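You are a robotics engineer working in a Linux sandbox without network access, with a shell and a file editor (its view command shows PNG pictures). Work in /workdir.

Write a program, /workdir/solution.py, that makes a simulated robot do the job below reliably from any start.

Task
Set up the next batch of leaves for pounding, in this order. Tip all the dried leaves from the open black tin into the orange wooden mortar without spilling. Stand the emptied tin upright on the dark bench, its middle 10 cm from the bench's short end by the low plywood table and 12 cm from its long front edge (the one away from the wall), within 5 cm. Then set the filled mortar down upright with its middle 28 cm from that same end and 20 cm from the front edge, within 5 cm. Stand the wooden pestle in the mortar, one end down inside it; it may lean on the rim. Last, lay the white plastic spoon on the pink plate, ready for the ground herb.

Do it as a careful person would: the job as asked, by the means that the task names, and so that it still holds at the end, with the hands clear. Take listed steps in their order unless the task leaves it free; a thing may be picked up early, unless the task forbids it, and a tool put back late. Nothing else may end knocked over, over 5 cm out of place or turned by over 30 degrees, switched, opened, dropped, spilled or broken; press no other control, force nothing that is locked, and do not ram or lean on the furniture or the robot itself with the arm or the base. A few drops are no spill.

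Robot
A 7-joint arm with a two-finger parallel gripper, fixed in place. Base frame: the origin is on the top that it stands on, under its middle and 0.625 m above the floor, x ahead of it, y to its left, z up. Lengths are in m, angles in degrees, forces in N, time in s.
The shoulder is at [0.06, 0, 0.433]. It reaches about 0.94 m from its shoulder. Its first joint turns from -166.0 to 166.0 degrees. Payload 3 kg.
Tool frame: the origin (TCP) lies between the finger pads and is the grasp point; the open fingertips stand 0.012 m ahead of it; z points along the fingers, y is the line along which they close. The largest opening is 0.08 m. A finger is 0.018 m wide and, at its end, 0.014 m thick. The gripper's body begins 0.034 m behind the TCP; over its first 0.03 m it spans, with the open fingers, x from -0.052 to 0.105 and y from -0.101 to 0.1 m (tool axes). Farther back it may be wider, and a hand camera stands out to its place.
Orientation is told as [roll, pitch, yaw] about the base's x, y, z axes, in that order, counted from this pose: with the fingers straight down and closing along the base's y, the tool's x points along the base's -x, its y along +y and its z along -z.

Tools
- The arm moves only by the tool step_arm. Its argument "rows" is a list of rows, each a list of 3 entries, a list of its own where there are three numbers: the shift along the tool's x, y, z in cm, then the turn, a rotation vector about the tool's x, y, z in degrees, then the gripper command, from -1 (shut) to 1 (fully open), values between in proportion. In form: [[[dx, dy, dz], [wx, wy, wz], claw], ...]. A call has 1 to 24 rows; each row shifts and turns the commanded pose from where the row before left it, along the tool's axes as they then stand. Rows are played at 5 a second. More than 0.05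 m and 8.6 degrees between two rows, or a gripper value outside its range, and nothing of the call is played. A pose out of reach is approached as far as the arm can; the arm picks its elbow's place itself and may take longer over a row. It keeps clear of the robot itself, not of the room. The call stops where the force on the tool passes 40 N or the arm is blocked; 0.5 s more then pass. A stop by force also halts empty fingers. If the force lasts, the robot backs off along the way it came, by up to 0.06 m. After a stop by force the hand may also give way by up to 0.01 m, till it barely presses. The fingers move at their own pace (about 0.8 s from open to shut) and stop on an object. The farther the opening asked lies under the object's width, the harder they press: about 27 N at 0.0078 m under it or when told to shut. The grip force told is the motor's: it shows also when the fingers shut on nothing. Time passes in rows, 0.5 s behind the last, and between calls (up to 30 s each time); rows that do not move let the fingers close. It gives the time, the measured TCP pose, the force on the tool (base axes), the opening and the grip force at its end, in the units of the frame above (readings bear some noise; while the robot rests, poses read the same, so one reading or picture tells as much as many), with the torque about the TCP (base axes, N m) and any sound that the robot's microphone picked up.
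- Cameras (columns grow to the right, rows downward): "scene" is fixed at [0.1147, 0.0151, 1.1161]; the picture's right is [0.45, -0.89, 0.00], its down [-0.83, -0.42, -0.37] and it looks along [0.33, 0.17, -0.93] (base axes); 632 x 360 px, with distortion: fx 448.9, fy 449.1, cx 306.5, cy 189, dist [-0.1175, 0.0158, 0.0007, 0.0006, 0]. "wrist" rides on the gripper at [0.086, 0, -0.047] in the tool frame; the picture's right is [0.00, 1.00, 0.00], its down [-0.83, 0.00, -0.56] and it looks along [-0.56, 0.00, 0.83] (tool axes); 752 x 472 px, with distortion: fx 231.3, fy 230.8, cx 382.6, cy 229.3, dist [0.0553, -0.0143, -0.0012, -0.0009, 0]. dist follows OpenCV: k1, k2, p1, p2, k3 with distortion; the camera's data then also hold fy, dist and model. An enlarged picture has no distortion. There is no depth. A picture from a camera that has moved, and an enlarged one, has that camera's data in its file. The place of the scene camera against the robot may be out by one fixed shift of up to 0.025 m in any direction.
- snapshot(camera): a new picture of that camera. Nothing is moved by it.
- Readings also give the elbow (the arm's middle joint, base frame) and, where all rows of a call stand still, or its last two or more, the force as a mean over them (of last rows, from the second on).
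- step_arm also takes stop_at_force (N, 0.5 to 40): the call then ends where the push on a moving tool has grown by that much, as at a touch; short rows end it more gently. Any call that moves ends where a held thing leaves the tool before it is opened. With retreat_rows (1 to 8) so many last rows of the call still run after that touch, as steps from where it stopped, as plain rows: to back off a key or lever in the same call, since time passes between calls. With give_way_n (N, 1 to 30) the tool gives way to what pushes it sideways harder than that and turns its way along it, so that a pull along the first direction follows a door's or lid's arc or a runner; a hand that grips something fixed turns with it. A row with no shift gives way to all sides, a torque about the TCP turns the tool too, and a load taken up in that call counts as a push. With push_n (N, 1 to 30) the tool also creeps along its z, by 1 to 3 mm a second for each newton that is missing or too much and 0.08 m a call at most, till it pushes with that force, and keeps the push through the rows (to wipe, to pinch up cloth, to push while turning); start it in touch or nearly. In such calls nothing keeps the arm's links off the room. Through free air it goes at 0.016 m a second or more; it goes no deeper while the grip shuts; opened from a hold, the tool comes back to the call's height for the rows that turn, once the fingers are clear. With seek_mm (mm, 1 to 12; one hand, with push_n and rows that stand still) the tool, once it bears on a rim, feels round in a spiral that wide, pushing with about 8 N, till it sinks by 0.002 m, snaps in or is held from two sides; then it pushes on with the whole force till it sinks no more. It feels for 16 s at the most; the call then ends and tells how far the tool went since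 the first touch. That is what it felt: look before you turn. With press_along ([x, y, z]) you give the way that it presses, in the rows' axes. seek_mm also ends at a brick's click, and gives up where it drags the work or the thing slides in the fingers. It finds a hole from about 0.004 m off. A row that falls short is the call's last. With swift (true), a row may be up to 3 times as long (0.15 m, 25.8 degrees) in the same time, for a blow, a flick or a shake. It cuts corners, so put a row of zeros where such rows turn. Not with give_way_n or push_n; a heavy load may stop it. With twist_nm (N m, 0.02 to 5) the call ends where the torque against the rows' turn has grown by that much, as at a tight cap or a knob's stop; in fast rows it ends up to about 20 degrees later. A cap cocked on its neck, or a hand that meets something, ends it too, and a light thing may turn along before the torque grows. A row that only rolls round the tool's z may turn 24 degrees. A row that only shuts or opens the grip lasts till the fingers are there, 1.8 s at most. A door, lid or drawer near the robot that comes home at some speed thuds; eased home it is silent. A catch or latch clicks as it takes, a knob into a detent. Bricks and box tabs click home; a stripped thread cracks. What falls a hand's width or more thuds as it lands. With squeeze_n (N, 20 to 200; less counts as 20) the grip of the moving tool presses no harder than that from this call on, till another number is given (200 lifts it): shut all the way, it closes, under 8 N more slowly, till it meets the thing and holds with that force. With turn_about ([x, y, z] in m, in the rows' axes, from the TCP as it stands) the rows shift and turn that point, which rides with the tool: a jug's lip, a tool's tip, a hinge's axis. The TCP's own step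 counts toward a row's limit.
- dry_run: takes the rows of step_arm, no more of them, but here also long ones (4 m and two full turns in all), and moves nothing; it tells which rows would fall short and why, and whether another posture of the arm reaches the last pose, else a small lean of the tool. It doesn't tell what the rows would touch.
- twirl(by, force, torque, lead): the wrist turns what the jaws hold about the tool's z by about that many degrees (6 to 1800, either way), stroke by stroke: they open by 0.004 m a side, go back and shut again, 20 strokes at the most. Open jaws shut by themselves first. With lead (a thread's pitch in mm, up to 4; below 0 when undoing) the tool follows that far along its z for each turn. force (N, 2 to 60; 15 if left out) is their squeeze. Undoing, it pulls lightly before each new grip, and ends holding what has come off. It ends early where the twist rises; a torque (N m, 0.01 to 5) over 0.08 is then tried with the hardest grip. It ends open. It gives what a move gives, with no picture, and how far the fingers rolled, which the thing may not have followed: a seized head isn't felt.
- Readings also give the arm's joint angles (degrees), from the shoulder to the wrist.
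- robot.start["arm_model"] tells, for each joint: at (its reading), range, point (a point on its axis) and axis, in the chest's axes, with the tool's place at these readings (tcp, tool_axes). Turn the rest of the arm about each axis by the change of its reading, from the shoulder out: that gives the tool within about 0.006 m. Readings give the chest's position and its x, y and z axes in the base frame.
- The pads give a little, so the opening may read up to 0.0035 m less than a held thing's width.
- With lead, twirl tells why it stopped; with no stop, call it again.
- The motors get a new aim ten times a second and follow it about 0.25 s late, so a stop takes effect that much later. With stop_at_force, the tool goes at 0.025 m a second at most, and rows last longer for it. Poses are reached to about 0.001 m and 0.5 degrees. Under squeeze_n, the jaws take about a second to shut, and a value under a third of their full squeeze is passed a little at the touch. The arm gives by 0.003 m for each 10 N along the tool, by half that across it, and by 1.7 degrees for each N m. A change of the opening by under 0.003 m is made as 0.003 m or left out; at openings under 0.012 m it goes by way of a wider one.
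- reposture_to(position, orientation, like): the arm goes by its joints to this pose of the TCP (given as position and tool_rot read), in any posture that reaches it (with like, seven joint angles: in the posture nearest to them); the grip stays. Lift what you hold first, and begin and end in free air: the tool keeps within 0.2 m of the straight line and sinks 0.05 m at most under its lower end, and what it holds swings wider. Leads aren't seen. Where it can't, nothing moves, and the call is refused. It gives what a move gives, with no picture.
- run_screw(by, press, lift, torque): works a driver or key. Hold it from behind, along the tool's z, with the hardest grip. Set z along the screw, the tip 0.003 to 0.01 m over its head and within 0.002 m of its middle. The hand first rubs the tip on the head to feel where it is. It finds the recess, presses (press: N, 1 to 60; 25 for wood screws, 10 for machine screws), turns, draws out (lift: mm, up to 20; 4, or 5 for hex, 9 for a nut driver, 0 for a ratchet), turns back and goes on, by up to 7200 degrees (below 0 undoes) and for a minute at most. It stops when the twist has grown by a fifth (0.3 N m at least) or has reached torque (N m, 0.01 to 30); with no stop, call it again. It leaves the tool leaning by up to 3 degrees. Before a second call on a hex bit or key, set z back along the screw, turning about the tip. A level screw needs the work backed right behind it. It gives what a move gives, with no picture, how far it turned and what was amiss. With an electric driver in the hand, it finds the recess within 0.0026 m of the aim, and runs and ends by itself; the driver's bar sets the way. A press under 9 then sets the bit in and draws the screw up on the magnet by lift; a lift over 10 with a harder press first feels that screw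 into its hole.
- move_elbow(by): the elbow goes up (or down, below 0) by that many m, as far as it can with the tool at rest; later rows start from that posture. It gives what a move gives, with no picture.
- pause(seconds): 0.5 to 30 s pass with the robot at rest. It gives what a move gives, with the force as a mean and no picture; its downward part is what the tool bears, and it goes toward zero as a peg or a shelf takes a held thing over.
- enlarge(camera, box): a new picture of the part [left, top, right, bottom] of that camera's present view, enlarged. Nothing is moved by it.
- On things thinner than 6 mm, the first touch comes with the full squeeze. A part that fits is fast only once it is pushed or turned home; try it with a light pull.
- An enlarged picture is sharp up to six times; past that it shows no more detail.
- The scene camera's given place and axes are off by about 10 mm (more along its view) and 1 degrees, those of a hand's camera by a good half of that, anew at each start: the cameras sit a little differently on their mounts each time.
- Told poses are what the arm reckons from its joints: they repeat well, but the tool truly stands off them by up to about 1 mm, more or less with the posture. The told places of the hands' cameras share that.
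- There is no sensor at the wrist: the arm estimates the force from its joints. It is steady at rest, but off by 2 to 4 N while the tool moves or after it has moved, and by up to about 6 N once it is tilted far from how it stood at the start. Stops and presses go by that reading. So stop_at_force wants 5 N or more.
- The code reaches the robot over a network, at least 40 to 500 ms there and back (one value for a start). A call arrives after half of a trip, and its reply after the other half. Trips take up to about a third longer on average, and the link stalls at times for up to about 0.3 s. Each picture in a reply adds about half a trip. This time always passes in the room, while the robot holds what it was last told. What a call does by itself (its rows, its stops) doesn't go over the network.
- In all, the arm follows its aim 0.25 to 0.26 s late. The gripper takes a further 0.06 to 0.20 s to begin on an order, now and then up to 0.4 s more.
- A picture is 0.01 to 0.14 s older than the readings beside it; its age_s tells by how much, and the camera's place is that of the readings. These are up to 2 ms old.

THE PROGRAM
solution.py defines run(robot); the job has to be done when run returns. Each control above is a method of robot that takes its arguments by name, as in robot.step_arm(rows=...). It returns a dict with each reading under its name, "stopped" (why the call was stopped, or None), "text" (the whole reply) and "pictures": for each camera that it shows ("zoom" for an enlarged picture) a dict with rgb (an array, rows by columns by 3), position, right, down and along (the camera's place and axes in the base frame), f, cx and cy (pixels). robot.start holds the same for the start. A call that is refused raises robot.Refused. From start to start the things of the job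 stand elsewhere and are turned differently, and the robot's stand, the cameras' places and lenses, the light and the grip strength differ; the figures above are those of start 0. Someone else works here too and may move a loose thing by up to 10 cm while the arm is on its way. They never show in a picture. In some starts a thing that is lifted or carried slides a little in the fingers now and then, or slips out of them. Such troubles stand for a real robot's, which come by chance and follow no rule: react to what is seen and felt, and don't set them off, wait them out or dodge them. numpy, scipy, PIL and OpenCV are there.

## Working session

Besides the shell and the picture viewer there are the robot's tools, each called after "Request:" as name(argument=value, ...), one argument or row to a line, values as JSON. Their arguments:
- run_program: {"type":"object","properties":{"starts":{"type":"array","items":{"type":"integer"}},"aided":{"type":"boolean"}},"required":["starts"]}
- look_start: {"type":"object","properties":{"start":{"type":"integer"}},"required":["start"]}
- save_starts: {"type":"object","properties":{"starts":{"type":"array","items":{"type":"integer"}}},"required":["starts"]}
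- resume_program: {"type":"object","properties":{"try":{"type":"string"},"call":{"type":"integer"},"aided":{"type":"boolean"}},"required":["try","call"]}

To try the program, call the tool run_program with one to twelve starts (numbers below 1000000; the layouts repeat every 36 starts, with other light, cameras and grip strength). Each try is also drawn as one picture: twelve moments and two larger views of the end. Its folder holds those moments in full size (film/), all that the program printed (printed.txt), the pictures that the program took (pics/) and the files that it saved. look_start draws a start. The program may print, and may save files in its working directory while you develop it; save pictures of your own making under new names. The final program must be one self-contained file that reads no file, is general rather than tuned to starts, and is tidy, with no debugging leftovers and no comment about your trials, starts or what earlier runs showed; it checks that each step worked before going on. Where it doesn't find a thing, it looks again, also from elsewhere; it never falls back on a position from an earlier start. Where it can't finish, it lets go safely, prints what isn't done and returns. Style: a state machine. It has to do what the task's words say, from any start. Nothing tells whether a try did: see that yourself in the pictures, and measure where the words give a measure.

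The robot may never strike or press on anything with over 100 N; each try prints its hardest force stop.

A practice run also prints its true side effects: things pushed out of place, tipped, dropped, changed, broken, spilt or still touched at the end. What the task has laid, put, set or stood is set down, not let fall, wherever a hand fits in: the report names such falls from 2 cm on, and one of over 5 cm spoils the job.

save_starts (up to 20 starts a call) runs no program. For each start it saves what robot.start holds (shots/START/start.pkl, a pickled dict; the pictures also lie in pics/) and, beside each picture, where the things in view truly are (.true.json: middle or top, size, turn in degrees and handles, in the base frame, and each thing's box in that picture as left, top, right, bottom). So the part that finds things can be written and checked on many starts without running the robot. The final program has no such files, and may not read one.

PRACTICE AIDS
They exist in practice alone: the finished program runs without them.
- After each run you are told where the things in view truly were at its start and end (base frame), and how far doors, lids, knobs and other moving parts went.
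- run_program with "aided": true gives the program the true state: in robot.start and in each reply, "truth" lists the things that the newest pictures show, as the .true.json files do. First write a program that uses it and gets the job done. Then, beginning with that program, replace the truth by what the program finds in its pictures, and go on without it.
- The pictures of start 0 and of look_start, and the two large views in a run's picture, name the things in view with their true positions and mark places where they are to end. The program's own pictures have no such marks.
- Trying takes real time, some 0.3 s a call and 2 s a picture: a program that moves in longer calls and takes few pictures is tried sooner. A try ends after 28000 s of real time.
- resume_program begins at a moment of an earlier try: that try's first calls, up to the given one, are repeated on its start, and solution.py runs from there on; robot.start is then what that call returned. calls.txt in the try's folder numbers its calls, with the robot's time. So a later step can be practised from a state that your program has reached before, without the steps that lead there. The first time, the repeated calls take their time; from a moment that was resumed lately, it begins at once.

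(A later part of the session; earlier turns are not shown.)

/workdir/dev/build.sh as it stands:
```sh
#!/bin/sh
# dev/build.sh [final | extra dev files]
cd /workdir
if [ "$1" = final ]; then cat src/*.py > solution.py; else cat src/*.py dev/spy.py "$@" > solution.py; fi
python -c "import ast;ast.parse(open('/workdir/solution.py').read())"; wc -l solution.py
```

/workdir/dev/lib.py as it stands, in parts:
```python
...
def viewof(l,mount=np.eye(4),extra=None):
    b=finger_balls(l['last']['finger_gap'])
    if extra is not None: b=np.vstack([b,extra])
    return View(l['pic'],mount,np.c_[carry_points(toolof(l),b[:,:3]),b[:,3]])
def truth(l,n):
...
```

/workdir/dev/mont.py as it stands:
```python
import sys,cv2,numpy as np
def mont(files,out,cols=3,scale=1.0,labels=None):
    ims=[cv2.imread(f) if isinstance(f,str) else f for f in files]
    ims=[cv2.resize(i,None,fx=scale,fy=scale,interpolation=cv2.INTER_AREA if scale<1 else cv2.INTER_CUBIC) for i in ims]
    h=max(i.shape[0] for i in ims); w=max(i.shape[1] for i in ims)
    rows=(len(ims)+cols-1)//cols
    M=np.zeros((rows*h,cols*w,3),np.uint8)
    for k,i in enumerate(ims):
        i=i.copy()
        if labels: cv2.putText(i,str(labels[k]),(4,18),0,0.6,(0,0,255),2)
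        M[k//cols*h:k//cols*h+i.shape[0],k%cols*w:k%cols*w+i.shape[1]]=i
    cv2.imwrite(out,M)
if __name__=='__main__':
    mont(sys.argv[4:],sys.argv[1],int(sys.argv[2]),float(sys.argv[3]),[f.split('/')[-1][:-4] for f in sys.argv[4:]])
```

```bash
cd /workdir; cat src/50_find.py src/55_scout.py
```

```text
# ---------------------------------------------------------------- finding things by their outlines

def brightness(rgb):
    return np.log(rgb.mean(-1) + 10)


def darkness(rgb):
    return -brightness(rgb)


def whiteness(rgb):
    return np.log(rgb.min(-1) + 10)


def warmth(rgb):
    return (rgb[..., 0] - rgb[..., 2]) / (rgb.sum(-1) + 30)


def coolness(rgb):
    return -warmth(rgb)


class Outline:
    """Points on a thing's edges, in its frame, with the normals along which a tone falls off, and the fall
    that counts as faint. A thin outline is a line from which the tone falls off to both sides."""

    def __init__(self, points, normals, tone, faint, thin=False):
        self.points, self.normals, self.tone, self.faint, self.thin = points, normals, tone, faint, thin
        self.reach = np.linalg.norm(points[:, :2], axis=1).max()

    def contrast(self, inner, middle, outer):
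        """From -1 to 1: how clearly the tones across an edge are as they should be."""
        fall = middle - np.maximum(inner, outer) if self.thin else inner - outer
        return fall / (np.abs(fall) + self.faint)

    def support(self, views, poses, width=0.002):
        """For each pose, the mean contrast along the outline; less where most of it is out of sight."""
        lines = [placed(poses, self.points + side * width * self.normals) for side in (-1, 0, 1)]
        contrasts = np.hstack([self.contrast(*(self.tone(view.colours(line)) for line in lines)) for view in views])
        return np.nansum(contrasts, 1) / np.maximum(np.isfinite(contrasts).sum(1), len(self.points) / 2)

    def settle(self, views, pose):
        """The best pose nearby, and its support."""
        for step in (0.004, 0.002, 0.001, 0.0005, 0.0002):
            moves = np.array([upright([x, y, 0], np.degrees(spin / self.reach))
                              for x, y, spin in product((0, -step, step), repeat=3)])
            for _ in range(8):
                best = np.argmax(self.support(views, pose @ moves, max(step, 0.002)))
                pose = pose @ moves[best]
                if best == 0:
                    break
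        return pose, self.support(views, pose[None])[0]

    def search(self, views, middle, size, yaws, step=0.002):
        """The best upright pose of a level outline within a level square, and its support."""
        grid = level_grid(middle + [-size / 2, -size / 2, self.points[0, 2]], size, step)
        cells, margin = len(grid), int(self.reach / step) + 2
        maps = np.zeros((24, cells + 2 * margin, cells + 2 * margin), np.float32)
        for view in views:
            tones = self.tone(view.colours(grid))
            for k, way in enumerate(range(0, 360, 15)):
                inner, outer = (cv2.warpAffine(tones, np.c_[np.eye(2), side * heading(way)[:2]], tones.shape,
                                               borderValue=np.nan) for side in (1.5, -1.5))
                contrast = np.nan_to_num(self.contrast(inner, tones, outer))
                maps[k, margin:-margin, margin:-margin] += cv2.dilate(contrast, np.ones((2, 2)))
        guesses = []
        for yaw in yaws:
            spin = turn(UP, yaw).T
            total = np.zeros((cells, cells), np.float32)
            for (x, y, _), normal in zip(np.rint(self.points @ spin / step).astype(int) + margin, self.normals @ spin):
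                total += maps[round(bearing(normal) / 15) % 24, y:y + cells, x:x + cells]
            guesses.append((total.max(), upright([*grid.reshape(-1, 3)[total.argmax(), :2], middle[2]], yaw)))
        guesses.sort(key=lambda guess: -guess[0])
        return max((self.settle(views, pose) for _, pose in guesses[:3]), key=lambda found: found[1])


def contour(corners, height, spacing, closed=True):
    """Evenly spaced points along a level line, and the normals to its right."""
    corners = np.array([*corners, corners[0]] if closed else corners, float)
    lengths = np.r_[0, np.cumsum(np.linalg.norm(np.diff(corners, axis=0), axis=1))]
    marks = np.linspace(0, lengths[-1], int(lengths[-1] / spacing) + 1)
    ends = np.stack([np.interp(marks, lengths, corners[:, k]) for k in (0, 1)] + [np.full(len(marks), height)], 1)
    return (ends[1:] + ends[:-1]) / 2, unit(np.cross(np.diff(ends, axis=0), UP))


def squircle(half, power=2.0):
    """Corners, anticlockwise, of a circle, or with a higher power of a rounded square."""
    ways = np.array([heading(way)[:2] for way in range(0, 360, 3)])
    return half * ways / np.linalg.norm(ways, power, axis=1, keepdims=True)


def mirrored(*profile):
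    """Corners, anticlockwise, of a shape with these half widths along its x."""
    return [(x, -half) for x, half in profile] + [(x, half) for x, half in profile[::-1]]


def joined(*contours):
    return (np.vstack(part) for part in zip(*contours))


def tin_face(across, heights):
    """Points on the side of the tin that faces its -x."""
    across, heights = np.broadcast_arrays(across, heights)
    return np.stack([-(TIN_HALF ** 6 - across ** 6) ** (1 / 6), across, heights], -1)


def black_band(low, high, bead):
    """Contours of a black band round the tin, seen from its side: both ends, and the edge along a bright bead."""
    ends = [(tin_face(side * 0.0358, np.linspace(low, high, 6)), np.tile(side * LEFT, (6, 1))) for side in (-1, 1)]
    return *ends, (tin_face(np.linspace(-0.033, 0.033, 10), bead), np.tile(np.sign(bead - low) * UP, (10, 1)))


BENCH_CORNER = Outline(*contour([(0.5, 0), (0, 0), (0, -0.26)], 0.0, 0.008, closed=False), darkness, 0.15)
TIN_RIM = Outline(*contour(squircle(0.0366, 6), TIN_HEIGHT, 0.004), brightness, 0.1, thin=True)
TIN_SIDE = Outline(*joined(*black_band(0.006, 0.011, 0.005), *black_band(0.087, 0.091, 0.0925)), darkness, 0.15)
MORTAR_RIM = Outline(*joined(contour(squircle(MORTAR_RADIUS + 0.001), MORTAR_HEIGHT - 0.002, 0.007),
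                             contour(squircle(MORTAR_MOUTH)[::-1], MORTAR_HEIGHT - 0.001, 0.006)), warmth, 0.06)
PESTLE = Outline(*contour(mirrored((-0.099, 0.004), (-0.096, 0.012), (-0.088, 0.017), (-0.06, 0.0175), (0.0, 0.0158),
                                   (0.088, 0.0155), (0.096, 0.012), (0.099, 0.004)), 0.0, 0.005), warmth, 0.1)
PESTLE_TOP = Outline(*contour(squircle(0.0168), 0.0, 0.003), warmth, 0.1)
SPOON = Outline(*contour(mirrored((-0.0675, 0.0024), (0.0, 0.004), (0.012, 0.0055), (0.025, 0.012), (0.036, 0.0158),
                                  (0.046, 0.0168), (0.058, 0.0142), (0.066, 0.008), (0.0685, 0.002)), 0.004, 0.004),
                whiteness, 0.15)
SPOON_ON_PINK = Outline(SPOON.points, SPOON.normals, coolness, 0.02)
PLATE = Outline(*contour(squircle(PLATE_RADIUS, 2.7), PLATE_HEIGHT, 0.008), warmth, 0.04)

# How each thing may show: its outline, the support that counts, the turns to try, its frame's height over the bench.
Look = namedtuple("Look", "outline least yaws rest", defaults=(0.0,))
LAID_SPOON = Look(SPOON_ON_PINK, 0.55, range(0, 360, 5), PLATE_FLOOR)
LOOKS = {
    "tin": [Look(TIN_RIM, 0.28, range(0, 90, 6))],
    "mortar": [Look(MORTAR_RIM, 0.3, [0])],
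    "pestle": [Look(PESTLE, 0.48, range(0, 360, 4), PESTLE_RADIUS)],
    "spoon": [Look(SPOON, 0.62, range(0, 360, 5)), LAID_SPOON],
    "plate": [Look(PLATE, 0.47, range(0, 90, 10))],
}


def leafy_points(view, middle, radius):
    """The points of a level disc, 2 mm apart, at which leaves show."""
    points = level_grid(middle - [radius, radius, 0], 2 * radius, 0.002)
    red, green, blue = np.moveaxis(view.colours(points), -1, 0)
    leafy = (green - blue > 0.08 * (red + green + blue + 30)) & (green > 0.88 * red)
    return points[leafy & (np.linalg.norm(points - middle, axis=-1) < radius)]


def facing(view, middle, along):
    """A frame at this point, with its x along that way and its z toward the camera."""
    across = unit(np.cross(view.pose[:3, 3] - middle, along))
    return frame(middle, np.c_[along, across, np.cross(along, across)])


def pestle_on(foot, toward, lean):
    """The pestle with its thick end at this point, leaning from the vertical toward a bearing."""
    return frame(foot, turn(UP, toward) @ turn(LEFT, lean - 90)) @ frame(PESTLE_HALF * AHEAD)


def standing_pestle(view, mortar):
    """The pose of the pestle if it leans in the mortar, else None."""
    poses = [pestle_on(placed(mortar, MORTAR_FLOOR * UP) + off * heading(toward), toward, lean)
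             for toward, lean, off in product(range(0, 360, 4), range(12, 37, 4), (-0.02, -0.01, 0.0))]
    supports = PESTLE.support([view], np.array([facing(view, pose[:3, 3], pose[:3, 0]) for pose in poses]), 0.003)
    return poses[np.argmax(supports)] if supports.max() > 0.32 else None


def slid(grip, x, z, degrees):
    """A grip after the thing has slid between the pads and turned on them."""
    return grip @ frame([x, 0, z], turn(LEFT, degrees))


def follow_pestle(view, tool, grip):
    """The hand's grip on the pestle as it is now, by where its thin end shows."""
    grips = [shifted(slid(grip, 0, 0, spin), along * AHEAD)
             for spin, along in product(range(-40, 41, 2), np.arange(-0.01, 0.035, 0.002))]
    tops = placed(tool @ np.linalg.inv(grips), np.array([[PESTLE_HALF - 0.015, 0, 0]]))[:, 0]
    supports = PESTLE_TOP.support([view], np.array([facing(view, top, tool[:3, 1]) for top in tops]), 0.001)
    return grips[np.argmax(supports)] if supports.max() > 0.35 else grip


def tin_print(view, tin, blur):
    """The pattern on the tin's near side, freed of the lighting."""
    points = tin_face(np.arange(-0.03, 0.03, 0.0006), np.arange(0.0, 0.097, 0.0006)[:, None])
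    tones = np.nan_to_num(brightness(view.colours(placed(tin, points))), nan=4.0)
    pattern = (cv2.GaussianBlur(tones, (0, 0), blur) - cv2.GaussianBlur(tones, (0, 0), 2 * blur)).ravel()
    return pattern / (np.abs(pattern) + 0.15)


def follow_tin(view, tool, grip, first_view, first_place):
    """The hand's grip on the tin as it is now, by how its print has moved since it was gripped."""
    def seen(trial, blur):
        return tin_print(view, tool @ np.linalg.inv(trial), blur)

    wanted = tin_print(first_view, first_place, 4)
    trials = [slid(grip, *amounts) for amounts in product(0.004 * np.arange(-3, 4), (-0.005, 0, 0.005), (-8, 0, 8))]
    best = max(trials, key=lambda trial: np.corrcoef(seen(trial, 4), wanted)[0, 1])
    nudges = np.diag([0.0003, 0.0003, 0.3])
    for blur in (4, 2, 1.2):
        wanted = tin_print(first_view, first_place, blur)
        for _ in range(6):
            now = seen(best, blur)
            weights = 1 / np.hypot(0.15, wanted - now)
            rates = np.array([seen(slid(best, *nudge), blur) - seen(slid(best, *-nudge), blur) for nudge in nudges]) / 2
            best = slid(best, *np.linalg.lstsq((rates * weights).T, (wanted - now) * weights, rcond=None)[0] @ nudges)
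    return best if np.corrcoef(now, wanted)[0, 1] > 0.35 else grip


# ---------------------------------------------------------------- looking about

# Hand poses (position, yaw, lean) that show the bench ahead of the robot from many sides.
SURVEY = [([0.47, 0.22, 0.52], 0, -10), ([0.50, 0.28, 0.44], 90, -34), ([0.56, 0.14, 0.42], 170, -10),
          ([0.50, 0.10, 0.42], 90, 15), ([0.50, 0.30, 0.44], -60, -10), ([0.56, 0.22, 0.42], 0, -55),
          ([0.36, 0.40, 0.44], 0, -20), ([0.62, 0.34, 0.44], 40, 0)]
WHOLE_BENCH, NEARBY, LOOK_HEIGHT = 0.9, 0.44, 0.34


def camera_at(point, pose):
    """The tool turned as in this pose, with the hand camera at the point."""
    return shifted(pose, point - placed(pose, CAMERA))


class Scout:
    """Takes the hand camera to where it can see, and enters what it finds in the room."""

    def __init__(self, robot, arm, pilot, room):
        self.robot, self.arm, self.pilot, self.room = robot, arm, pilot, room
        self.mount = np.eye(4)
        self.view = None

    def look(self):
        picture = self.robot.snapshot(camera="wrist")["pictures"]["wrist"]
        self.view = View(picture, self.mount, placed_balls(self.arm.pose, finger_balls(self.arm.gap)))
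        return self.view

    def look_down(self, point):
        poses = [camera_at([*point[:2], self.room.bench[2, 3] + LOOK_HEIGHT], tool_pose(ORIGIN, yaw, -20))
                 for yaw in range(-90, 181, 30)]
        self.pilot.begin([Route({"look": [pose]}, angle(self.arm.pose, pose) / 900) for pose in poses], self.room)
        return self.look()

    def look_around(self):
        """Views from the survey's poses, as far as they can be taken; after trouble from a little aside."""
        for position, yaw, lean in SURVEY:
            aside = 0.1 * self.pilot.variety * self.pilot.chance.uniform([-1, -1, 0], 1)
            try:
                self.pilot.begin([Route({"look": [tool_pose(position + aside, yaw, lean)]})], self.room)
            except Trouble:
                if self.arm.stopped:
                    raise
            else:
                yield self.look()

    def survey(self):
        """Measure the camera's mount, then find the bench and roughly where the things are."""
        views = list(self.look_around())
        self.mount, height = calibrate(views)
        views = [View(view.picture, self.mount, view.blinds) for view in views]
        middle = np.array([0.3, 0.5, height - CLOTH])
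        bench, support = BENCH_CORNER.search(views, middle, 1.2, range(-30, 31), 0.003)
        if support < 0.35:
            raise Trouble("the bench's corner was not found")
        self.room.bench = bench
        for name in LOOKS:
            place = self.search(LOOKS[name], views)
            if place is not None:
                self.room.places[name] = place

    def search(self, looks, views, near=None):
        """The pose of a thing in the views, near a pose or anywhere on the bench; None if it doesn't show."""
        middle = placed(self.room.bench, [0.35, -0.39, 0]) if near is None else near[:3, 3]
        for look in looks:
            place, support = look.outline.search(views, np.array([*middle[:2], self.room.bench[2, 3] + look.rest]),
                                                 WHOLE_BENCH if near is None else NEARBY, look.yaws)
            if support > look.least:
                return place
        return None

    def guesses(self, name):
        """Where a thing may be: where it was last, then wherever it shows from the survey's poses."""
        if name in self.room.places:
            yield self.room.places[name]
        for view in self.look_around():
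            place = self.search(LOOKS[name], [view])
            if place is not None:
                yield place

    def locate(self, name):
        """Find a thing and measure it from straight above."""
        for guess in self.guesses(name):
            for _ in range(3):
                place = self.search(LOOKS[name], [self.look_down(guess[:3, 3])], guess)
                if place is None:
                    break
                self.room.places[name] = place
                if distance(place, guess) < 0.03:
                    return place
                guess = place
        raise Trouble(f"the {name} was not found")

    def glance(self, name):
        """Bring a thing's place up to date, from the last view if it shows there."""
        place = self.search(LOOKS[name], [self.view], self.room.places.get(name))
        self.room.places[name] = self.locate(name) if place is None else place

    def still_there(self, name):
        """Whether a new view shows the thing where it was measured."""
        view, place = self.look(), self.room.places[name]
        if name == "tin" and view.pose[2, 3] < place[2, 3] + TIN_HEIGHT:
            return TIN_SIDE.support([view], place[None])[0] > 0.42
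        fits = [(look, *look.outline.settle([view], place)) for look in LOOKS[name]]
        return any(support > 0.8 * look.least and distance(seen, place) < 0.008 and
                   (name == "mortar" or angle(seen, place) < 8) for look, seen, support in fits)
```

```bash
cd /workdir; cat src/60_moves.py
```

```text
# ---------------------------------------------------------------- grips and routes

# How each thing is handled: the opening, the widths that the shut fingers may read, how far back along
# the fingers they start, the heights over that from which they look again, and the touch that sets it down (N).
Handling = namedtuple("Handling", "opening widths standoff heights touch")
HANDLING = {
    "tin": Handling(0.08, (0.068, 0.078), 0.06, (0.13, 0.0), 6),
    "mortar": Handling(0.05, (0.007, 0.021), 0.0, (0.13, 0.05), 10),
    "pestle": Handling(0.06, (0.025, 0.039), 0.0, (0.16, 0.06), 8),
    "spoon": Handling(0.045, (0.002, 0.038), 0.0, (0.15, 0.05), 5),
}

# A way to take a thing: its place, the tool's pose in its frame when gripping and when carrying, a handicap.
Hold = namedtuple("Hold", "place grip carried handicap")

TIN_GRIP = tool_pose([0.018 - TIN_HALF, 0, TIN_HEIGHT - 0.028], lean=60)
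TIN_LIP = np.array([0.0332, -0.0332, TIN_HEIGHT])
MORTAR_SAG = 4.5
PESTLE_LEAN = 17.0
OVER_THINGS, OVER_PESTLE = 0.14, 0.24


def tin_holds(tin):
    return [Hold(tin @ upright(ORIGIN, side), TIN_GRIP, TIN_GRIP, 0.0) for side in range(0, 360, 90)]


def mortar_holds(mortar):
    """By the wall; in carrying, the hand leans against the sag."""
    holds = []
    for way, side in product(range(0, 360, 30), (90, -90)):
        grip = tool_pose([0.055, 0, MORTAR_HEIGHT - 0.022], side)
        holds.append(Hold(mortar @ upright(ORIGIN, way), grip, turned(grip, LEFT, MORTAR_SAG, grip[:3, 3]), 0.0))
    return holds


def pestle_holds(pestle):
    """Near one end, the thin one if it can be, with the camera on that side."""
    holds = []
    for end, slant in product((0, 180), (20, 10)):
        grip = tool_pose([0.043, 0, 0], 180, slant)
        holds.append(Hold(pestle @ upright(ORIGIN, end), grip, grip, end / 300 + (20 - slant) / 50))
    return holds


def spoon_holds(spoon):
    """With the fingertips on what it lies on; best at the neck, with the fingers straight down."""
    holds = []
    for (along, handicap), side, lean in product(((0.0, 0.0), (-0.022, 0.1), (-0.045, 0.25), (0.042, 0.35)),
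                                                 (0, 180), (0, 15, -15, 30, -30, 45)):
        height = 0.012 * np.cos(np.radians(lean)) + 0.007 * abs(np.sin(np.radians(lean)))
        grip = tool_pose([along, 0, height], side, lean)
        holds.append(Hold(spoon, grip, grip, handicap + abs(lean) / 120))
    return holds


def roomiest(options, gaps, count):
    """The few options (each ends in its handicap) that do best, given how much room they leave the hand."""
    ranks = np.minimum(gaps / 0.017, 1) - [option[-1] for option in options]
    return [options[k] for k in np.argsort(-ranks)[:count]]


def choose_spots(room, names):
    """Where to stand the named things: as near their goals as keeps them off the spoon and the pestle and
    leaves room to take the spoon later. Also tells whether there is such room."""
    shifts = np.array([ORIGIN] + [reach * heading(way) for reach in (0.01, 0.02, 0.028) for way in range(0, 360, 30)])
    holds = spoon_holds(room.places["spoon"])
    hands = placed(np.array([hold.place @ hold.grip for hold in holds]), np.vstack([HAND, FINGERS])[:, :3])
    lying = np.vstack([placed_balls(room.places[name], BODIES[name]) for name in ("spoon", "pestle")
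                       if name in room.places and abs(room.places[name][2, 0]) < 0.5])
    spots, gaps = [], []
    for name, radius in (("tin", TIN_REACH), ("mortar", MORTAR_RADIUS)):
        spots.append(placed(room.bench, GOALS[name] + shifts) if name in names else room.places[name][None, :3, 3])
        gaps.append(np.array([np.minimum(
            (from_post(hands, spot, radius, TIN_HEIGHT) - np.r_[HAND[:, 3], FINGERS[:, 3] - 0.005]).min(1),
            (from_post(lying[:, :3], spot, radius, TIN_HEIGHT) - lying[:, 3]).min() + 0.006) for spot in spots[-1]]))
    gap = np.minimum(gaps[0][:, None], gaps[1][None])
    costs = [np.sum(shifts[:len(places)] ** 2, 1) / 0.04 ** 2 for places in spots]
    ranks = np.minimum(gap, 0.02) / 0.012 - [hold.handicap for hold in holds] - np.add.outer(*costs)[..., None]
    tin, mortar, hold = np.unravel_index(np.argmax(ranks), ranks.shape)
    return {"tin": spots[0][tin], "mortar": spots[1][mortar]}, gap[tin, mortar, hold] > 0.006


def plate_places(plate, heap):
    """Places for the spoon, with their handicaps: on the plate's flat middle, and off the herb that lies there."""
    places = []
    for x, y, yaw in product(np.arange(-3, 4) * 0.013, np.arange(-3, 4) * 0.013, range(0, 360, 30)):
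        place = plate @ upright([x, y, PLATE_FLOOR], yaw)
        balls = placed_balls(place, BODIES["spoon"])
        overhang = (np.linalg.norm(balls[:, :2] - plate[:2, 3], axis=1) + balls[:, 3]).max() - PLATE_FLAT
        off_heap = np.linalg.norm(heap[:, None, :2] - balls[:, :2], axis=-1).min(initial=1.0)
        places.append((place, 4 * np.hypot(x, y) + 50 * max(overhang, 0) + 30 * max(0.034 - off_heap, 0)))
    return sorted(places, key=lambda option: option[1])[:48]


def spare_places(room):
    """Places for the spoon on the front of the bench, beyond both goals, with their handicaps."""
    places = [room.bench @ upright([x, y, 0], yaw)
              for x, y, yaw in product((0.46, 0.52), (-0.09, -0.15, -0.21), range(0, 360, 45))]
    gaps = room.from_things(placed(np.array(places), BODIES["spoon"][:, :3])).min(1)
    return [(place, 0.0) for place, gap in zip(places, gaps) if gap > 0.04]


def risen(start, pose):
    """The start, lifted to the height of the pose if it is lower."""
    return raised(start, max(pose[2, 3] - start[2, 3], 0))


def carry_routes(start, grip, places, height, standoff):
    """Routes that carry a thing at this height to one of the places, set it down and leave it."""
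    routes = []
    for place, handicap in places:
        goal = place @ grip
        above, clear = raised(goal, height), backed(goal, standoff)
        routes += [Route({"carry": [risen(start, above), *swing], "lower": between(above, goal, 3),
                          "leave": [clear, *between(clear, raised(clear, 0.13), 2)]}, handicap, place)
                   for swing in swings(risen(start, above), above)]
    return routes


def pouring(mortar, toward, tilt):
    """The tin's pose when it is tilted over a corner, with that lip just short of the mortar's middle."""
    axes = turn(UP, toward + 45) @ turn(heading(45), tilt)
    lift = np.interp(tilt, [0, 30, 60, 90, 130, 150], [0.143, 0.12, 0.068, 0.013, 0.011, 0.015])
    lip = placed(mortar, (MORTAR_HEIGHT + lift) * UP) - 0.02 * heading(toward)
    return frame(lip - axes @ TIN_LIP, axes)


def pour_routes(start, grip, mortar):
    """Routes that bring the tin over the mortar, tilt it till the mortar shows beside it, and tip it out."""
    routes = []
    for toward in range(45, 196, 15):
        poses = [pouring(mortar, toward, tilt) @ grip for tilt in (0, 18, 36, 55, 70, 86, 102, 118, 134, 150)]
        routes += [Route({"carry": [risen(start, poses[0]), *swing, *poses[1:4]], "tip": poses[4:]}, 0.0, toward)
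                   for swing in swings(risen(start, poses[0]), poses[0])]
    return routes


def pestle_routes(start, grip, mortar, spoon):
    """Routes that bring the camera over the mortar, lower the pestle into it and lean it away from the spoon."""
    floor = placed(mortar, MORTAR_FLOOR * UP)
    routes = []
    for toward in range(0, 360, 20):
        look = camera_at(floor + 0.33 * UP, pestle_on(floor, toward, 40) @ grip)
        down, leaning = (pestle_on(floor, toward, lean) @ grip for lean in (0, PESTLE_LEAN))
        over, clear = raised(down, OVER_THINGS - MORTAR_FLOOR), backed(leaning, 0.07)
        handicap = 0.5 * max(heading(toward) @ unit(spoon[:3, 3] - mortar[:3, 3]) + 0.3, 0)
        routes += [Route({"carry": [raised(start, 0.0), *swing], "upend": between(look, over, 3), "lower": between(over, down, 2),
                          "leave": [leaning, clear, raised(clear, 0.1)]}, handicap, toward)
                   for swing in swings(start, look, 14)]
    return routes
```

```bash
cd /workdir; cat src/70_job.py; cat dev/spy.py
```

```text
# ---------------------------------------------------------------- the job

STEPS = {
    "leaves": "tip the leaves into the mortar",
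    "tin": "stand the tin at its place",
    "mortar": "set the mortar at its place",
    "pestle": "stand the pestle in the mortar",
    "spoon": "lay the spoon on the plate",
}
MOST_TROUBLES = 8


class Load:
    """The thing in the hand: how it was taken, the view of it then, its grip now and the height to carry it at."""

    def __init__(self, name, hold, view, height):
        self.name, self.hold, self.view, self.height = name, hold, view, height
        self.grip = hold.carried
        self.troubles = 0


class Job:
    """The state machine. Each state is a method that returns the next state, or None at the end."""

    def __init__(self, robot):
        self.robot = robot
        self.room = Room()
        self.arm = Arm(robot)
        self.pilot = Pilot(self.arm, Kinematics(robot.start), self.room)
        self.scout = Scout(robot, self.arm, self.pilot, self.room)
        self.load = None
        self.spots, self.plate_places, self.doubted = {}, [], {}
        self.step, self.done, self.troubles = None, set(), Counter()
        self.spoon_put_aside = False
        self.interrupted = None

    def run(self):
        state = self.choose_step
        while state is not None:
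            try:
                state = state()
            except (Trouble, self.robot.Refused) as trouble:
                print(f"{state.__name__}: {trouble}")
                state = self.after_trouble(state)
        missing = [words for step, words in STEPS.items() if step not in self.done]
        print("Not done: " + "; ".join(missing) if missing else "The job is done.")

    def after_trouble(self, state):
        self.troubles[self.step] += 1
        self.pilot.variety = min(0.2 * (self.troubles[self.step] - 1), 0.6)
        if state == self.give_up:
            return None
        if self.troubles[self.step] > MOST_TROUBLES:
            return self.give_up
        if state != self.recover:
            self.interrupted = state
        return self.recover

    # ------------------------------------------------ states: order and recovery

    def choose_step(self):
        if self.room.bench is None:
            return self.survey
        self.step = next((step for step in STEPS if step not in self.done), None)
        return {"leaves": self.take_tin, "tin": self.take_tin, "mortar": self.take_mortar,
                "pestle": self.take_pestle, "spoon": self.take_spoon, None: self.review}[self.step]

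    def survey(self):
        self.scout.survey()
        return self.choose_step

    def review(self):
        """See that what was set down earlier still holds."""
        self.check_tin()
        self.check_pestle()
        return None

    def recover(self):
        """With a thing still in the hand, try once more, then put it back. With none, get clear and look again."""
        if self.load is not None:
            self.arm.set_gap(0)
            if self.holding():
                self.load.troubles += 1
                resumable = self.interrupted in (self.pour, self.stand_tin, self.set_mortar, self.stand_pestle, self.lay_spoon)
                return self.interrupted if resumable and self.load.troubles < 3 else self.put_back
            self.room.places[self.load.name] = upright([*self.load_pose()[:2, 3], self.load.hold.place[2, 3]])
            self.load = None
        elif self.arm.claw == -1:
            self.arm.set_gap(min(self.arm.gap + 0.03, 0.08))
        self.pilot.back_off()
        return self.check_pestle if self.interrupted == self.stand_pestle else self.choose_step

    def put_back(self):
        place = self.load.hold.place
        self.set_down(self.carry([(place @ upright(ORIGIN, yaw), abs(yaw) / 60) for yaw in (0, -15, 15)]))
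        return self.choose_step

    def give_up(self):
        """Let go of what is held where it has something under it, and get clear."""
        if self.load is not None and self.holding():
            try:
                self.put_back()
            except (Trouble, self.robot.Refused):
                floor = raised(self.arm.pose, self.room.bench[2, 3] - self.arm.pose[2, 3])
                self.arm.follow([floor], stride=0.004, stop_at_force=8)
        self.arm.set_gap(0.08)
        self.pilot.back_off()
        return None

    # ------------------------------------------------ states: the tin

    def take_tin(self):
        mortar = self.scout.locate("mortar")
        if not self.find_spots("tin", "mortar"):
            return self.put_spoon_aside
        holds = tin_holds(self.scout.locate("tin"))
        if self.step == "tin":
            self.pick_up("tin", holds, OVER_THINGS, self.routes_to("tin", self.spot_places("tin"), OVER_THINGS))
            return self.stand_tin
        self.pick_up("tin", holds, OVER_THINGS, lambda start, grip: pour_routes(start, grip, mortar))
        return self.pour

    def pour(self):
        toward = self.bring_to_mortar(pour_routes).choice

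        def tilt(angles, twist):
            self.arm.go([pouring(self.room.places["mortar"], toward, each) @ self.load.grip for each in angles], twist=twist)

        tilt(range(55, 96, 5), 5)
        self.watch_load()
        tilt(range(95, 151, 5), 2.2)
        if self.troubles["leaves"]:
            tilt([138, 150] * 3, 6)
        self.robot.pause(seconds=1.0)
        tilt(range(145, -1, -5), 7)
        self.watch_load()
        return self.stand_tin

    def stand_tin(self):
        self.set_down(self.carry(self.spot_places("tin")))
        return self.check_tin

    def check_tin(self):
        self.done -= {"leaves", "tin"}
        tin = self.scout.locate("tin")
        if len(leafy_points(self.scout.view, tin[:3, 3], 0.05)) > 4:
            raise Trouble("there are leaves in the tin")
        self.done.add("leaves")
        self.check_goal("tin")
        return self.choose_step

    # ------------------------------------------------ states: the mortar

    def take_mortar(self):
        mortar = self.scout.locate("mortar")
        if len(leafy_points(self.scout.view, placed(mortar, 0.04 * UP), 0.04)) < 200:
            raise Trouble("the leaves are not in the mortar")
        if not self.find_spots("mortar"):
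            return self.put_spoon_aside
        way = np.array(between(mortar, upright(self.spots["mortar"]), 12))
        gaps = self.room.without("mortar", "pestle").from_things(placed(way, BODIES["mortar"][:, :3]))
        height = 0.055 if gaps.min() > 0.04 else OVER_THINGS
        self.pick_up("mortar", mortar_holds(mortar), height, self.routes_to("mortar", self.spot_places("mortar"), height))
        return self.set_mortar

    def set_mortar(self):
        self.set_down(self.carry(self.spot_places("mortar")))
        return self.check_mortar

    def check_mortar(self):
        self.scout.locate("mortar")
        self.check_goal("mortar")
        return self.choose_step

    # ------------------------------------------------ states: the pestle

    def pestle_routes(self, start, grip, mortar):
        return pestle_routes(start, grip, mortar, self.room.places["spoon"])

    def take_pestle(self):
        holds = pestle_holds(self.scout.locate("pestle"))
        self.pick_up("pestle", holds, 0.17, lambda start, grip: self.pestle_routes(start, grip, self.room.places["mortar"]))
        return self.stand_pestle

    def stand_pestle(self):
        route = self.bring_to_mortar(self.pestle_routes)
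        toward, floor = route.choice, placed(self.room.places["mortar"], MORTAR_FLOOR * UP)
        self.arm.go(route.legs["upend"])
        self.watch_load()
        down = pestle_on(floor, toward, 0) @ self.load.grip
        if self.arm.touch_down(down, HANDLING["pestle"].touch, OVER_THINGS - MORTAR_FLOOR) > 0.05:
            self.arm.go([raised(down, OVER_THINGS)])
            raise Trouble("the pestle did not go into the mortar")
        self.check_hold()
        foot = placed(self.load_pose(), -PESTLE_HALF * AHEAD)
        leaning = turned(raised(self.arm.pose, 0.002), heading(toward + 90), PESTLE_LEAN, foot)
        self.arm.follow([leaning], stride=0.005, twist=2, stop_at_force=6)
        self.let_go(pestle_on(floor, toward, PESTLE_LEAN + 5), 0.08, 0.07)
        return self.check_pestle

    def check_pestle(self):
        self.done.discard("pestle")
        mortar = self.scout.locate("mortar")
        pestle = standing_pestle(self.scout.view, mortar)
        if pestle is not None:
            self.room.places["pestle"] = pestle
            self.done.add("pestle")
        self.check_goal("mortar")
        if pestle is None:
            raise Trouble("the pestle is not in the mortar")
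        return self.choose_step

    # ------------------------------------------------ states: the spoon

    def find_plate(self):
        plate = self.scout.locate("plate")
        self.plate_places = plate_places(plate, leafy_points(self.scout.view, placed(plate, 0.01 * UP), PLATE_FLAT))

    def pick_up_spoon(self, places):
        holds = spoon_holds(self.scout.locate("spoon"))
        grasps = np.array([hold.place @ hold.grip for hold in holds])
        gaps = np.min([self.room.hand_gap(frame(height * UP) @ grasps) for height in np.arange(0, 0.25, 0.04)], 0)
        self.pick_up("spoon", roomiest(holds, gaps, 10), OVER_PESTLE, self.routes_to("spoon", places, 0.2))

    def put_spoon_aside(self):
        self.spoon_put_aside = True
        places = spare_places(self.room)
        self.pick_up_spoon(places)
        self.set_down(self.carry(places))
        return self.choose_step

    def take_spoon(self):
        self.find_plate()
        self.pick_up_spoon(self.plate_places)
        return self.lay_spoon

    def lay_spoon(self):
        route = self.carry(self.plate_places)
        if self.has_moved("plate"):
            self.find_plate()
            raise Trouble("the plate is not where it was")
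        self.set_down(route)
        return self.check_spoon

    def check_spoon(self):
        plate = self.scout.locate("plate")
        spoon = self.scout.search([LAID_SPOON], [self.scout.view], plate)
        if spoon is None or distance(spoon, plate) > 0.055:
            raise Trouble("the spoon is not on the plate")
        self.done.add("spoon")
        return self.choose_step

    # ------------------------------------------------ what the states share

    def find_spots(self, *names):
        """Choose the spots for the named things. False if the spoon should first be put out of their way."""
        self.scout.glance("spoon")
        self.spots, roomy = choose_spots(self.room, names)
        return roomy or self.spoon_put_aside or "spoon" in self.done

    def spot_places(self, name):
        return [(upright(self.spots[name], yaw), 0.0) for yaw in range(0, 360, 20 if name == "tin" else 30)]

    def check_goal(self, name):
        self.done.discard(name)
        if distance(self.room.places[name], self.room.bench @ frame(GOALS[name])) > GOAL_TOLERANCE:
            raise Trouble(f"the {name} is not at its place")
        self.done.add(name)

    def has_moved(self, name):
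        """Whether a new view fails to show the thing at its place, unless that doubt was checked and unfounded."""
        place = self.room.places[name]
        if name in self.doubted and distance(self.doubted[name], place) < 0.004 or self.scout.still_there(name):
            return False
        self.doubted[name] = place
        return True

    def routes_to(self, name, places, height):
        """A function that gives the routes to the best of these places, from a start and with a grip."""
        def routes(start, grip):
            gaps = self.room.without(name).hand_gap(np.array([place @ grip for place, _ in places]).reshape(-1, 4, 4))
            return carry_routes(start, grip, roomiest(places, gaps, 18), height, HANDLING[name].standoff)
        return routes

    def pick_up(self, name, holds, height, onward):
        """Take a thing by the hold that suits its onward routes best, watching it on the way there."""
        handling, arm = HANDLING[name], self.arm
        routes = []
        for hold in holds:
            grasp, lifted = hold.place @ hold.grip, raised(hold.place @ hold.carried, height)
            legs = {"approach": [raised(backed(grasp, handling.standoff), each) for each in handling.heights],
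                    "enter": [grasp], "lift": between(grasp, lifted, 3)}
            routes += [Route({**legs, **later.legs}, hold.handicap + later.handicap, hold) for later in onward(lifted, hold.carried)]
        route = self.pilot.begin(routes, self.room.without(name))
        self.room.places[name], grasp = route.choice.place, route.legs["enter"][0]
        arm.set_gap(handling.opening)
        for pose in route.legs["approach"]:
            arm.go([pose])
            if self.has_moved(name):
                raise Trouble(f"the {name} is not where it was")
        if name == "spoon":
            if arm.touch_down(grasp, handling.touch, 0.012) > 0.008:
                raise Trouble("the fingers met something beside the spoon")
            arm.go([raised(arm.pose, 0.001)])
        else:
            arm.go([grasp], stride=0.005, stop_at_force=12)
        arm.set_gap(0)
        if not handling.widths[0] < arm.gap < handling.widths[1]:
            raise Trouble(f"the fingers did not close on the {name}")
        self.load = Load(name, route.choice, self.scout.look() if name == "tin" else None, height)
        del self.room.places[name]
        arm.go(route.legs["lift"], stride=0.018)
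        self.check_hold()

    def holding(self):
        return self.arm.gap > HANDLING[self.load.name].widths[0] / 2

    def check_hold(self):
        if not self.holding():
            raise Trouble(f"the {self.load.name} has left the fingers")

    def load_pose(self):
        return self.arm.pose @ np.linalg.inv(self.load.grip)

    def watch_load(self):
        """See that the load is still held, and how it has slid in the fingers."""
        self.check_hold()
        load = self.load
        if load.name == "tin":
            load.grip = follow_tin(self.scout.look(), self.arm.pose, load.grip, load.view, load.hold.place)
        elif load.name == "pestle":
            load.grip = follow_pestle(self.scout.look(), self.arm.pose, load.hold.grip)

    def bring_to_mortar(self, routes):
        """Carry the load to where the mortar shows, until it shows where it is expected; the route from there."""
        last = self.room.places["mortar"]
        aims = [last] + [shifted(last, 0.09 * heading(way)) for way in (45, 135, 225, 315)]
        for _ in range(8):
            if not aims:
                break
            aim = aims.pop(0)
            route = self.pilot.onward(routes(self.arm.pose, self.load.grip, aim), self.room)
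            self.arm.go(route.legs["carry"], twist=6)
            self.watch_load()
            view = self.scout.view.past(placed_balls(self.load_pose(), BODIES[self.load.name]))
            seen = self.scout.search(LOOKS["mortar"], [view], last)
            if seen is not None:
                if distance(seen, aim) < 0.009:
                    self.room.places["mortar"] = aim
                    return route
                self.room.places["mortar"] = seen
                aims.insert(0, seen)
        raise Trouble("the mortar does not show")

    def carry(self, places):
        """Carry the load to over the best of the places; the route from there."""
        load = self.load
        route = self.pilot.onward(self.routes_to(load.name, places, load.height)(self.arm.pose, load.grip), self.room)
        self.arm.go(route.legs["carry"], stride=0.025)
        self.watch_load()
        return route

    def set_down(self, route):
        handling = HANDLING[self.load.name]
        if self.arm.touch_down(route.choice @ self.load.grip, handling.touch, 0.03) > 0.025:
            raise Trouble(f"there is something under the {self.load.name}")
        self.check_hold()
        self.let_go(route.choice, min(self.arm.gap + 0.026, 0.08), handling.standoff)

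    def let_go(self, place, opening, standoff):
        self.arm.set_gap(opening)
        self.room.places[self.load.name], self.load = place, None
        clear = backed(self.arm.pose, standoff)
        self.arm.go([clear, raised(clear, 0.11)], stride=0.02)


def run(robot):
    Job(robot).run()


# ---- dev only
import pickle,os,time,sys,inspect
class Spy:
    def __init__(s,r):
        s.r=r; s.start=r.start; s.Refused=r.Refused; s.log=[]; s.last=r.start; s.truth={}; s.n=0; s.rel={}; s.job=None; s.see(r.start)
    def see(s,o):
        for t in o.get('truth',[]):
            n=t['name']; old=s.truth.get(n); s.truth[n]=t
            if old and n in ('dried leaf tin','wooden mortar','wooden pestle','plastic spoon','pink plate'):
                l=o if 'position' in o else s.last
                d=np.array(t['centre'])-old['centre']
                R=Rotation.from_euler('xyz',l['tool_rot'],degrees=True).as_matrix()@np.diag([-1.,1,-1]); rel=(t['centre']-np.array(l['position']))@R
                if np.linalg.norm(d)>.0025 and np.linalg.norm(rel-s.rel.get(n,9))>.0025: print('   !! #%d'%(s.n),n,old['centre'],'->',t['centre'],'yaw',t['yaw'],'tilt',t['tilt'],'rel',rel.round(3),'was',np.round(s.rel.get(n,9),3))
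                s.rel[n]=rel
    def __getattr__(s,name):
        def call(**kw):
            s.n+=1; fs=[]; f=sys._getframe(1)
            while f is not None and f.f_code.co_name!='run': fs.append(f.f_code.co_name); f=f.f_back
            tag='.'.join(x for x in fs[::-1] if x not in('look','go','follow','w','guesses','pick_up_spoon','begin','travel','look_down'))
            try: o=getattr(s.r,name)(**kw)
            except s.Refused as e: print('   #%d %s REFUSED %s'%(s.n,name,e)); raise
            s.see(o)
            if 'position' in o:
                s.last=o
                extra=[l for l in o['text'].split('\n') if l.split(':')[0] not in ('clock','position','tool_rot','wrist_force','torque','finger_gap','grasp_force','joint angles','elbow','chest position','chest axes',"joints allow a turn about the tool's z of")]
                print('   #%d %s %s%s t%.0f p%s F%s gap %.4f/%.0f q%s %s'%(s.n,tag,name[:4],len(kw.get('rows',[])) or '',o['clock'],o['position'],o['wrist_force'],o['finger_gap'],o['grasp_force'],[round(x) for x in o['joint angles']],' | '.join(extra)[:150]))
            for c,p in o.get('pictures',{}).items():
                p=dict(p); p['rgb']=cv2.imencode('.png',p['rgb'])[1]; j=s.job; print('   #%d pic %s'%(s.n,tag))
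                s.log.append(dict(n=s.n,tag=tag,cam=kw.get('camera'),kind=c,pic=p,last={k:v for k,v in s.last.items() if k not in('pictures','truth','text')},truth=o.get('truth'),mount=j.scout.mount,bench=j.room.bench,places=dict(j.room.places),load=j.load and (j.load.name,j.load.grip)))
            return o
        return call
    def save(s): pickle.dump(s.log,open('log.pkl','wb'))
def _show(p): return None if p is None else '(%.4f %.4f %.3f y%.0f)'%(*p[:3,3],bearing(p[:3,0]))
def _trace(owner,name,say):
    g=owner if isinstance(owner,dict) else None; f=g[name] if g else getattr(owner,name)
    def w(*a,**k):
        r=f(*a,**k); t=say(a,r)
        if t: print('  >',name,t)
        return r
    g.__setitem__(name,w) if g else setattr(owner,name,w)
_ON={id(v):k for k,v in list(globals().items()) if isinstance(v,Outline)}
_trace(Outline,'search',lambda a,r:'%s %s s%.2f'%(_ON[id(a[0])],_show(r[0]),r[1]))
_trace(Outline,'settle',lambda a,r:sys._getframe(2).f_code.co_name in('still_there','<listcomp>') and '%s d%.1f a%.0f s%.2f'%(_ON[id(a[0])],1000*distance(a[2],r[0]),angle(a[2],r[0]),r[1]))
_trace(Outline,'support',lambda a,r:sys._getframe(2).f_code.co_name not in('settle',) and '%s s%.2f'%(_ON[id(a[0])],r.max()))
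_trace(Pilot,'play',lambda a,r:len(a[3])>1 and 'n%d ok%d best %.2f'%(len(r[0]),(r[0]>0).sum(),r[0].max()))
_trace(Arm,'touch_down',lambda a,r:'%.1f mm'%(1000*r))
_g=globals()
for _n in ('follow_tin','follow_pestle'): _trace(_g,_n,lambda a,r:'d%s a%.0f'%((1000*(r-a[2])[:3,3]).round(1),angle(r,a[2])))
_trace(_g,'leafy_points',lambda a,r:str(len(r)))
_trace(_g,'choose_spots',lambda a,r:str({k:v.round(3).tolist() for k,v in r[0].items()})+str(r[1]))
_trace(_g,'calibrate',lambda a,r:'%s %.4f'%((1000*r[0][:3,3]).round(1),r[1]))
class Tee:
    def __init__(s,out): s.out=out; s.f=open('dev.txt','w'); s.pub=True
    def write(s,t):
        s.f.write(t)
        if t.strip(): s.pub=not t.startswith(' ') if s.__dict__.get('fresh',True) else s.pub
        if s.pub: s.out.write(t)
        s.fresh=t.endswith('\n')
    def flush(s): pass
def run(robot):
    out=sys.stdout; sys.stdout=Tee(out); spy=Spy(robot)
    try: spy.job=Job(spy); spy.job.run()
    finally: spy.save(); sys.stdout.f.close(); sys.stdout=out
```

```bash
cd /workdir; sed -i 's/carry_points/placed/g' dev/lib.py; cat dev/lib.py dev/show.py; dev/build.sh; ls runs | tail -5
```

```text
import glob,sys,time,pickle,os
sys.path.insert(0,'/workdir/dev')
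from show import load
from mont import mont
for f in sorted(glob.glob('/workdir/src/[0-6]*.py')): exec(compile(open(f).read(),f,'exec'))
np.set_printoptions(precision=4,suppress=True,linewidth=160)
RUNS=['8_5','8_29','8_7','8_19','8_23','8_11','8_34','8_6']
NAMES=dict(tin='dried leaf tin',mortar='wooden mortar',pestle='wooden pestle',spoon='plastic spoon',plate='pink plate')
def toolof(l): return frame(l['last']['position'],Rotation.from_euler("xyz", l['last']["tool_rot"], degrees=True).as_matrix() @ FINGERS_DOWN)
def viewof(l,mount=np.eye(4),extra=None):
    b=finger_balls(l['last']['finger_gap'])
    if extra is not None: b=np.vstack([b,extra])
    return View(l['pic'],mount,np.c_[placed(toolof(l),b[:,:3]),b[:,3]])
def truth(l,n):
    for t in l['truth'] or []:
        if t['name']==NAMES[n]: return t
def mounts(): return pickle.load(open('/workdir/dev/mounts.pkl','rb'))
def u8(c): return np.nan_to_num(c).clip(0,255).astype(np.uint8)[:,:,::-1].copy()
import pickle,cv2,sys,glob,numpy as np
sys.path.insert(0,'/workdir/dev'); from mont import mont
def load(run):
    """run: '8_5' (run 8, start 5) or '8'"""
    r,_,s=str(run).partition('_')
    L=pickle.load(open(glob.glob(f'/workdir/runs/{int(r):03d}_start{s or "*"}/log.pkl')[0],'rb'))
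    for l in L: l['pic']['rgb']=cv2.imdecode(l['pic']['rgb'],1)
    return L
if __name__=='__main__':
    cols=int(sys.argv[2]); sc=float(sys.argv[3]); sel=sys.argv[4:]; ims=[];labs=[]
    for run in sys.argv[1].split(','):
        L=load(run)
        if sel: L=[l for l in L if str(l['n']) in sel or l['tag'] in sel or l['cam'] in sel]
        ims+=[l['pic']['rgb'][:,:,::-1] for l in L]; labs+=['%s #%d %s'%(run,l['n'],l['tag']) for l in L]
    mont(ims,'/workdir/dev/m1.png',cols,sc,labs)
1452 solution.py
008_start29
008_start34
008_start5
008_start6
008_start7
```

Request:
run_program(
  starts=[0],
  aided=true,
)

```text
start 0: the program ran to its end; ended at 290 s after 144 calls; force stops 1, the hardest at 40 N; side effects: none; picture: runs/009_start0/film.png
truly, at the start (base frame, m): dried leaf tin middle [0.433, 0.366, 0.181], turned -26.0 degrees; wooden mortar middle [0.376, 0.154, 0.181], turned 180.0 degrees; bench front strip top [0.88, 0.445, 0.124], turned 180.0 degrees; wooden pestle middle [0.577, 0.137, 0.141], turned -74.0 degrees; mortar top [0.376, 0.154, 0.151], turned 180.0 degrees; plastic spoon middle [0.325, 0.301, 0.126], turned -84.0 degrees; pink plate middle [0.55, -0.075, 0.136], turned 173.0 degrees
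truly, at the end (base frame, m): dried leaf tin middle [0.351, 0.452, 0.181], turned -40.0 degrees; wooden mortar middle [0.534, 0.372, 0.18], turned 143.0 degrees; bench front strip top [0.88, 0.445, 0.124], turned 180.0 degrees; wooden pestle middle [0.558, 0.353, 0.237], turned 145.0 degrees; plastic spoon middle [0.55, -0.063, 0.131], turned 143.0 degrees; pink plate middle [0.55, -0.075, 0.136], turned 173.0 degrees; lid middle [0.77, 0.21, 0.134], turned 180.0 degrees
truly, parts that move: sealer jaw turns from 15 (shut) to 0 (open) degrees: 14.7 at the start, 14.7 to 14.7 on the way, 14.7 at the end; scale power key slides from 0 (shut) to 1 (open) mm: -0 at the start, -0 to -0 on the way, -0 at the end; scale tare key slides from 0 (shut) to 1 (open) mm: -0 at the start, -0 to -0 on the way, -0 at the end; sealer power key slides from 0 (shut) to 2 (open) mm: -0 at the start, -0 to -0 on the way, -0 at the end
The job is done.
```

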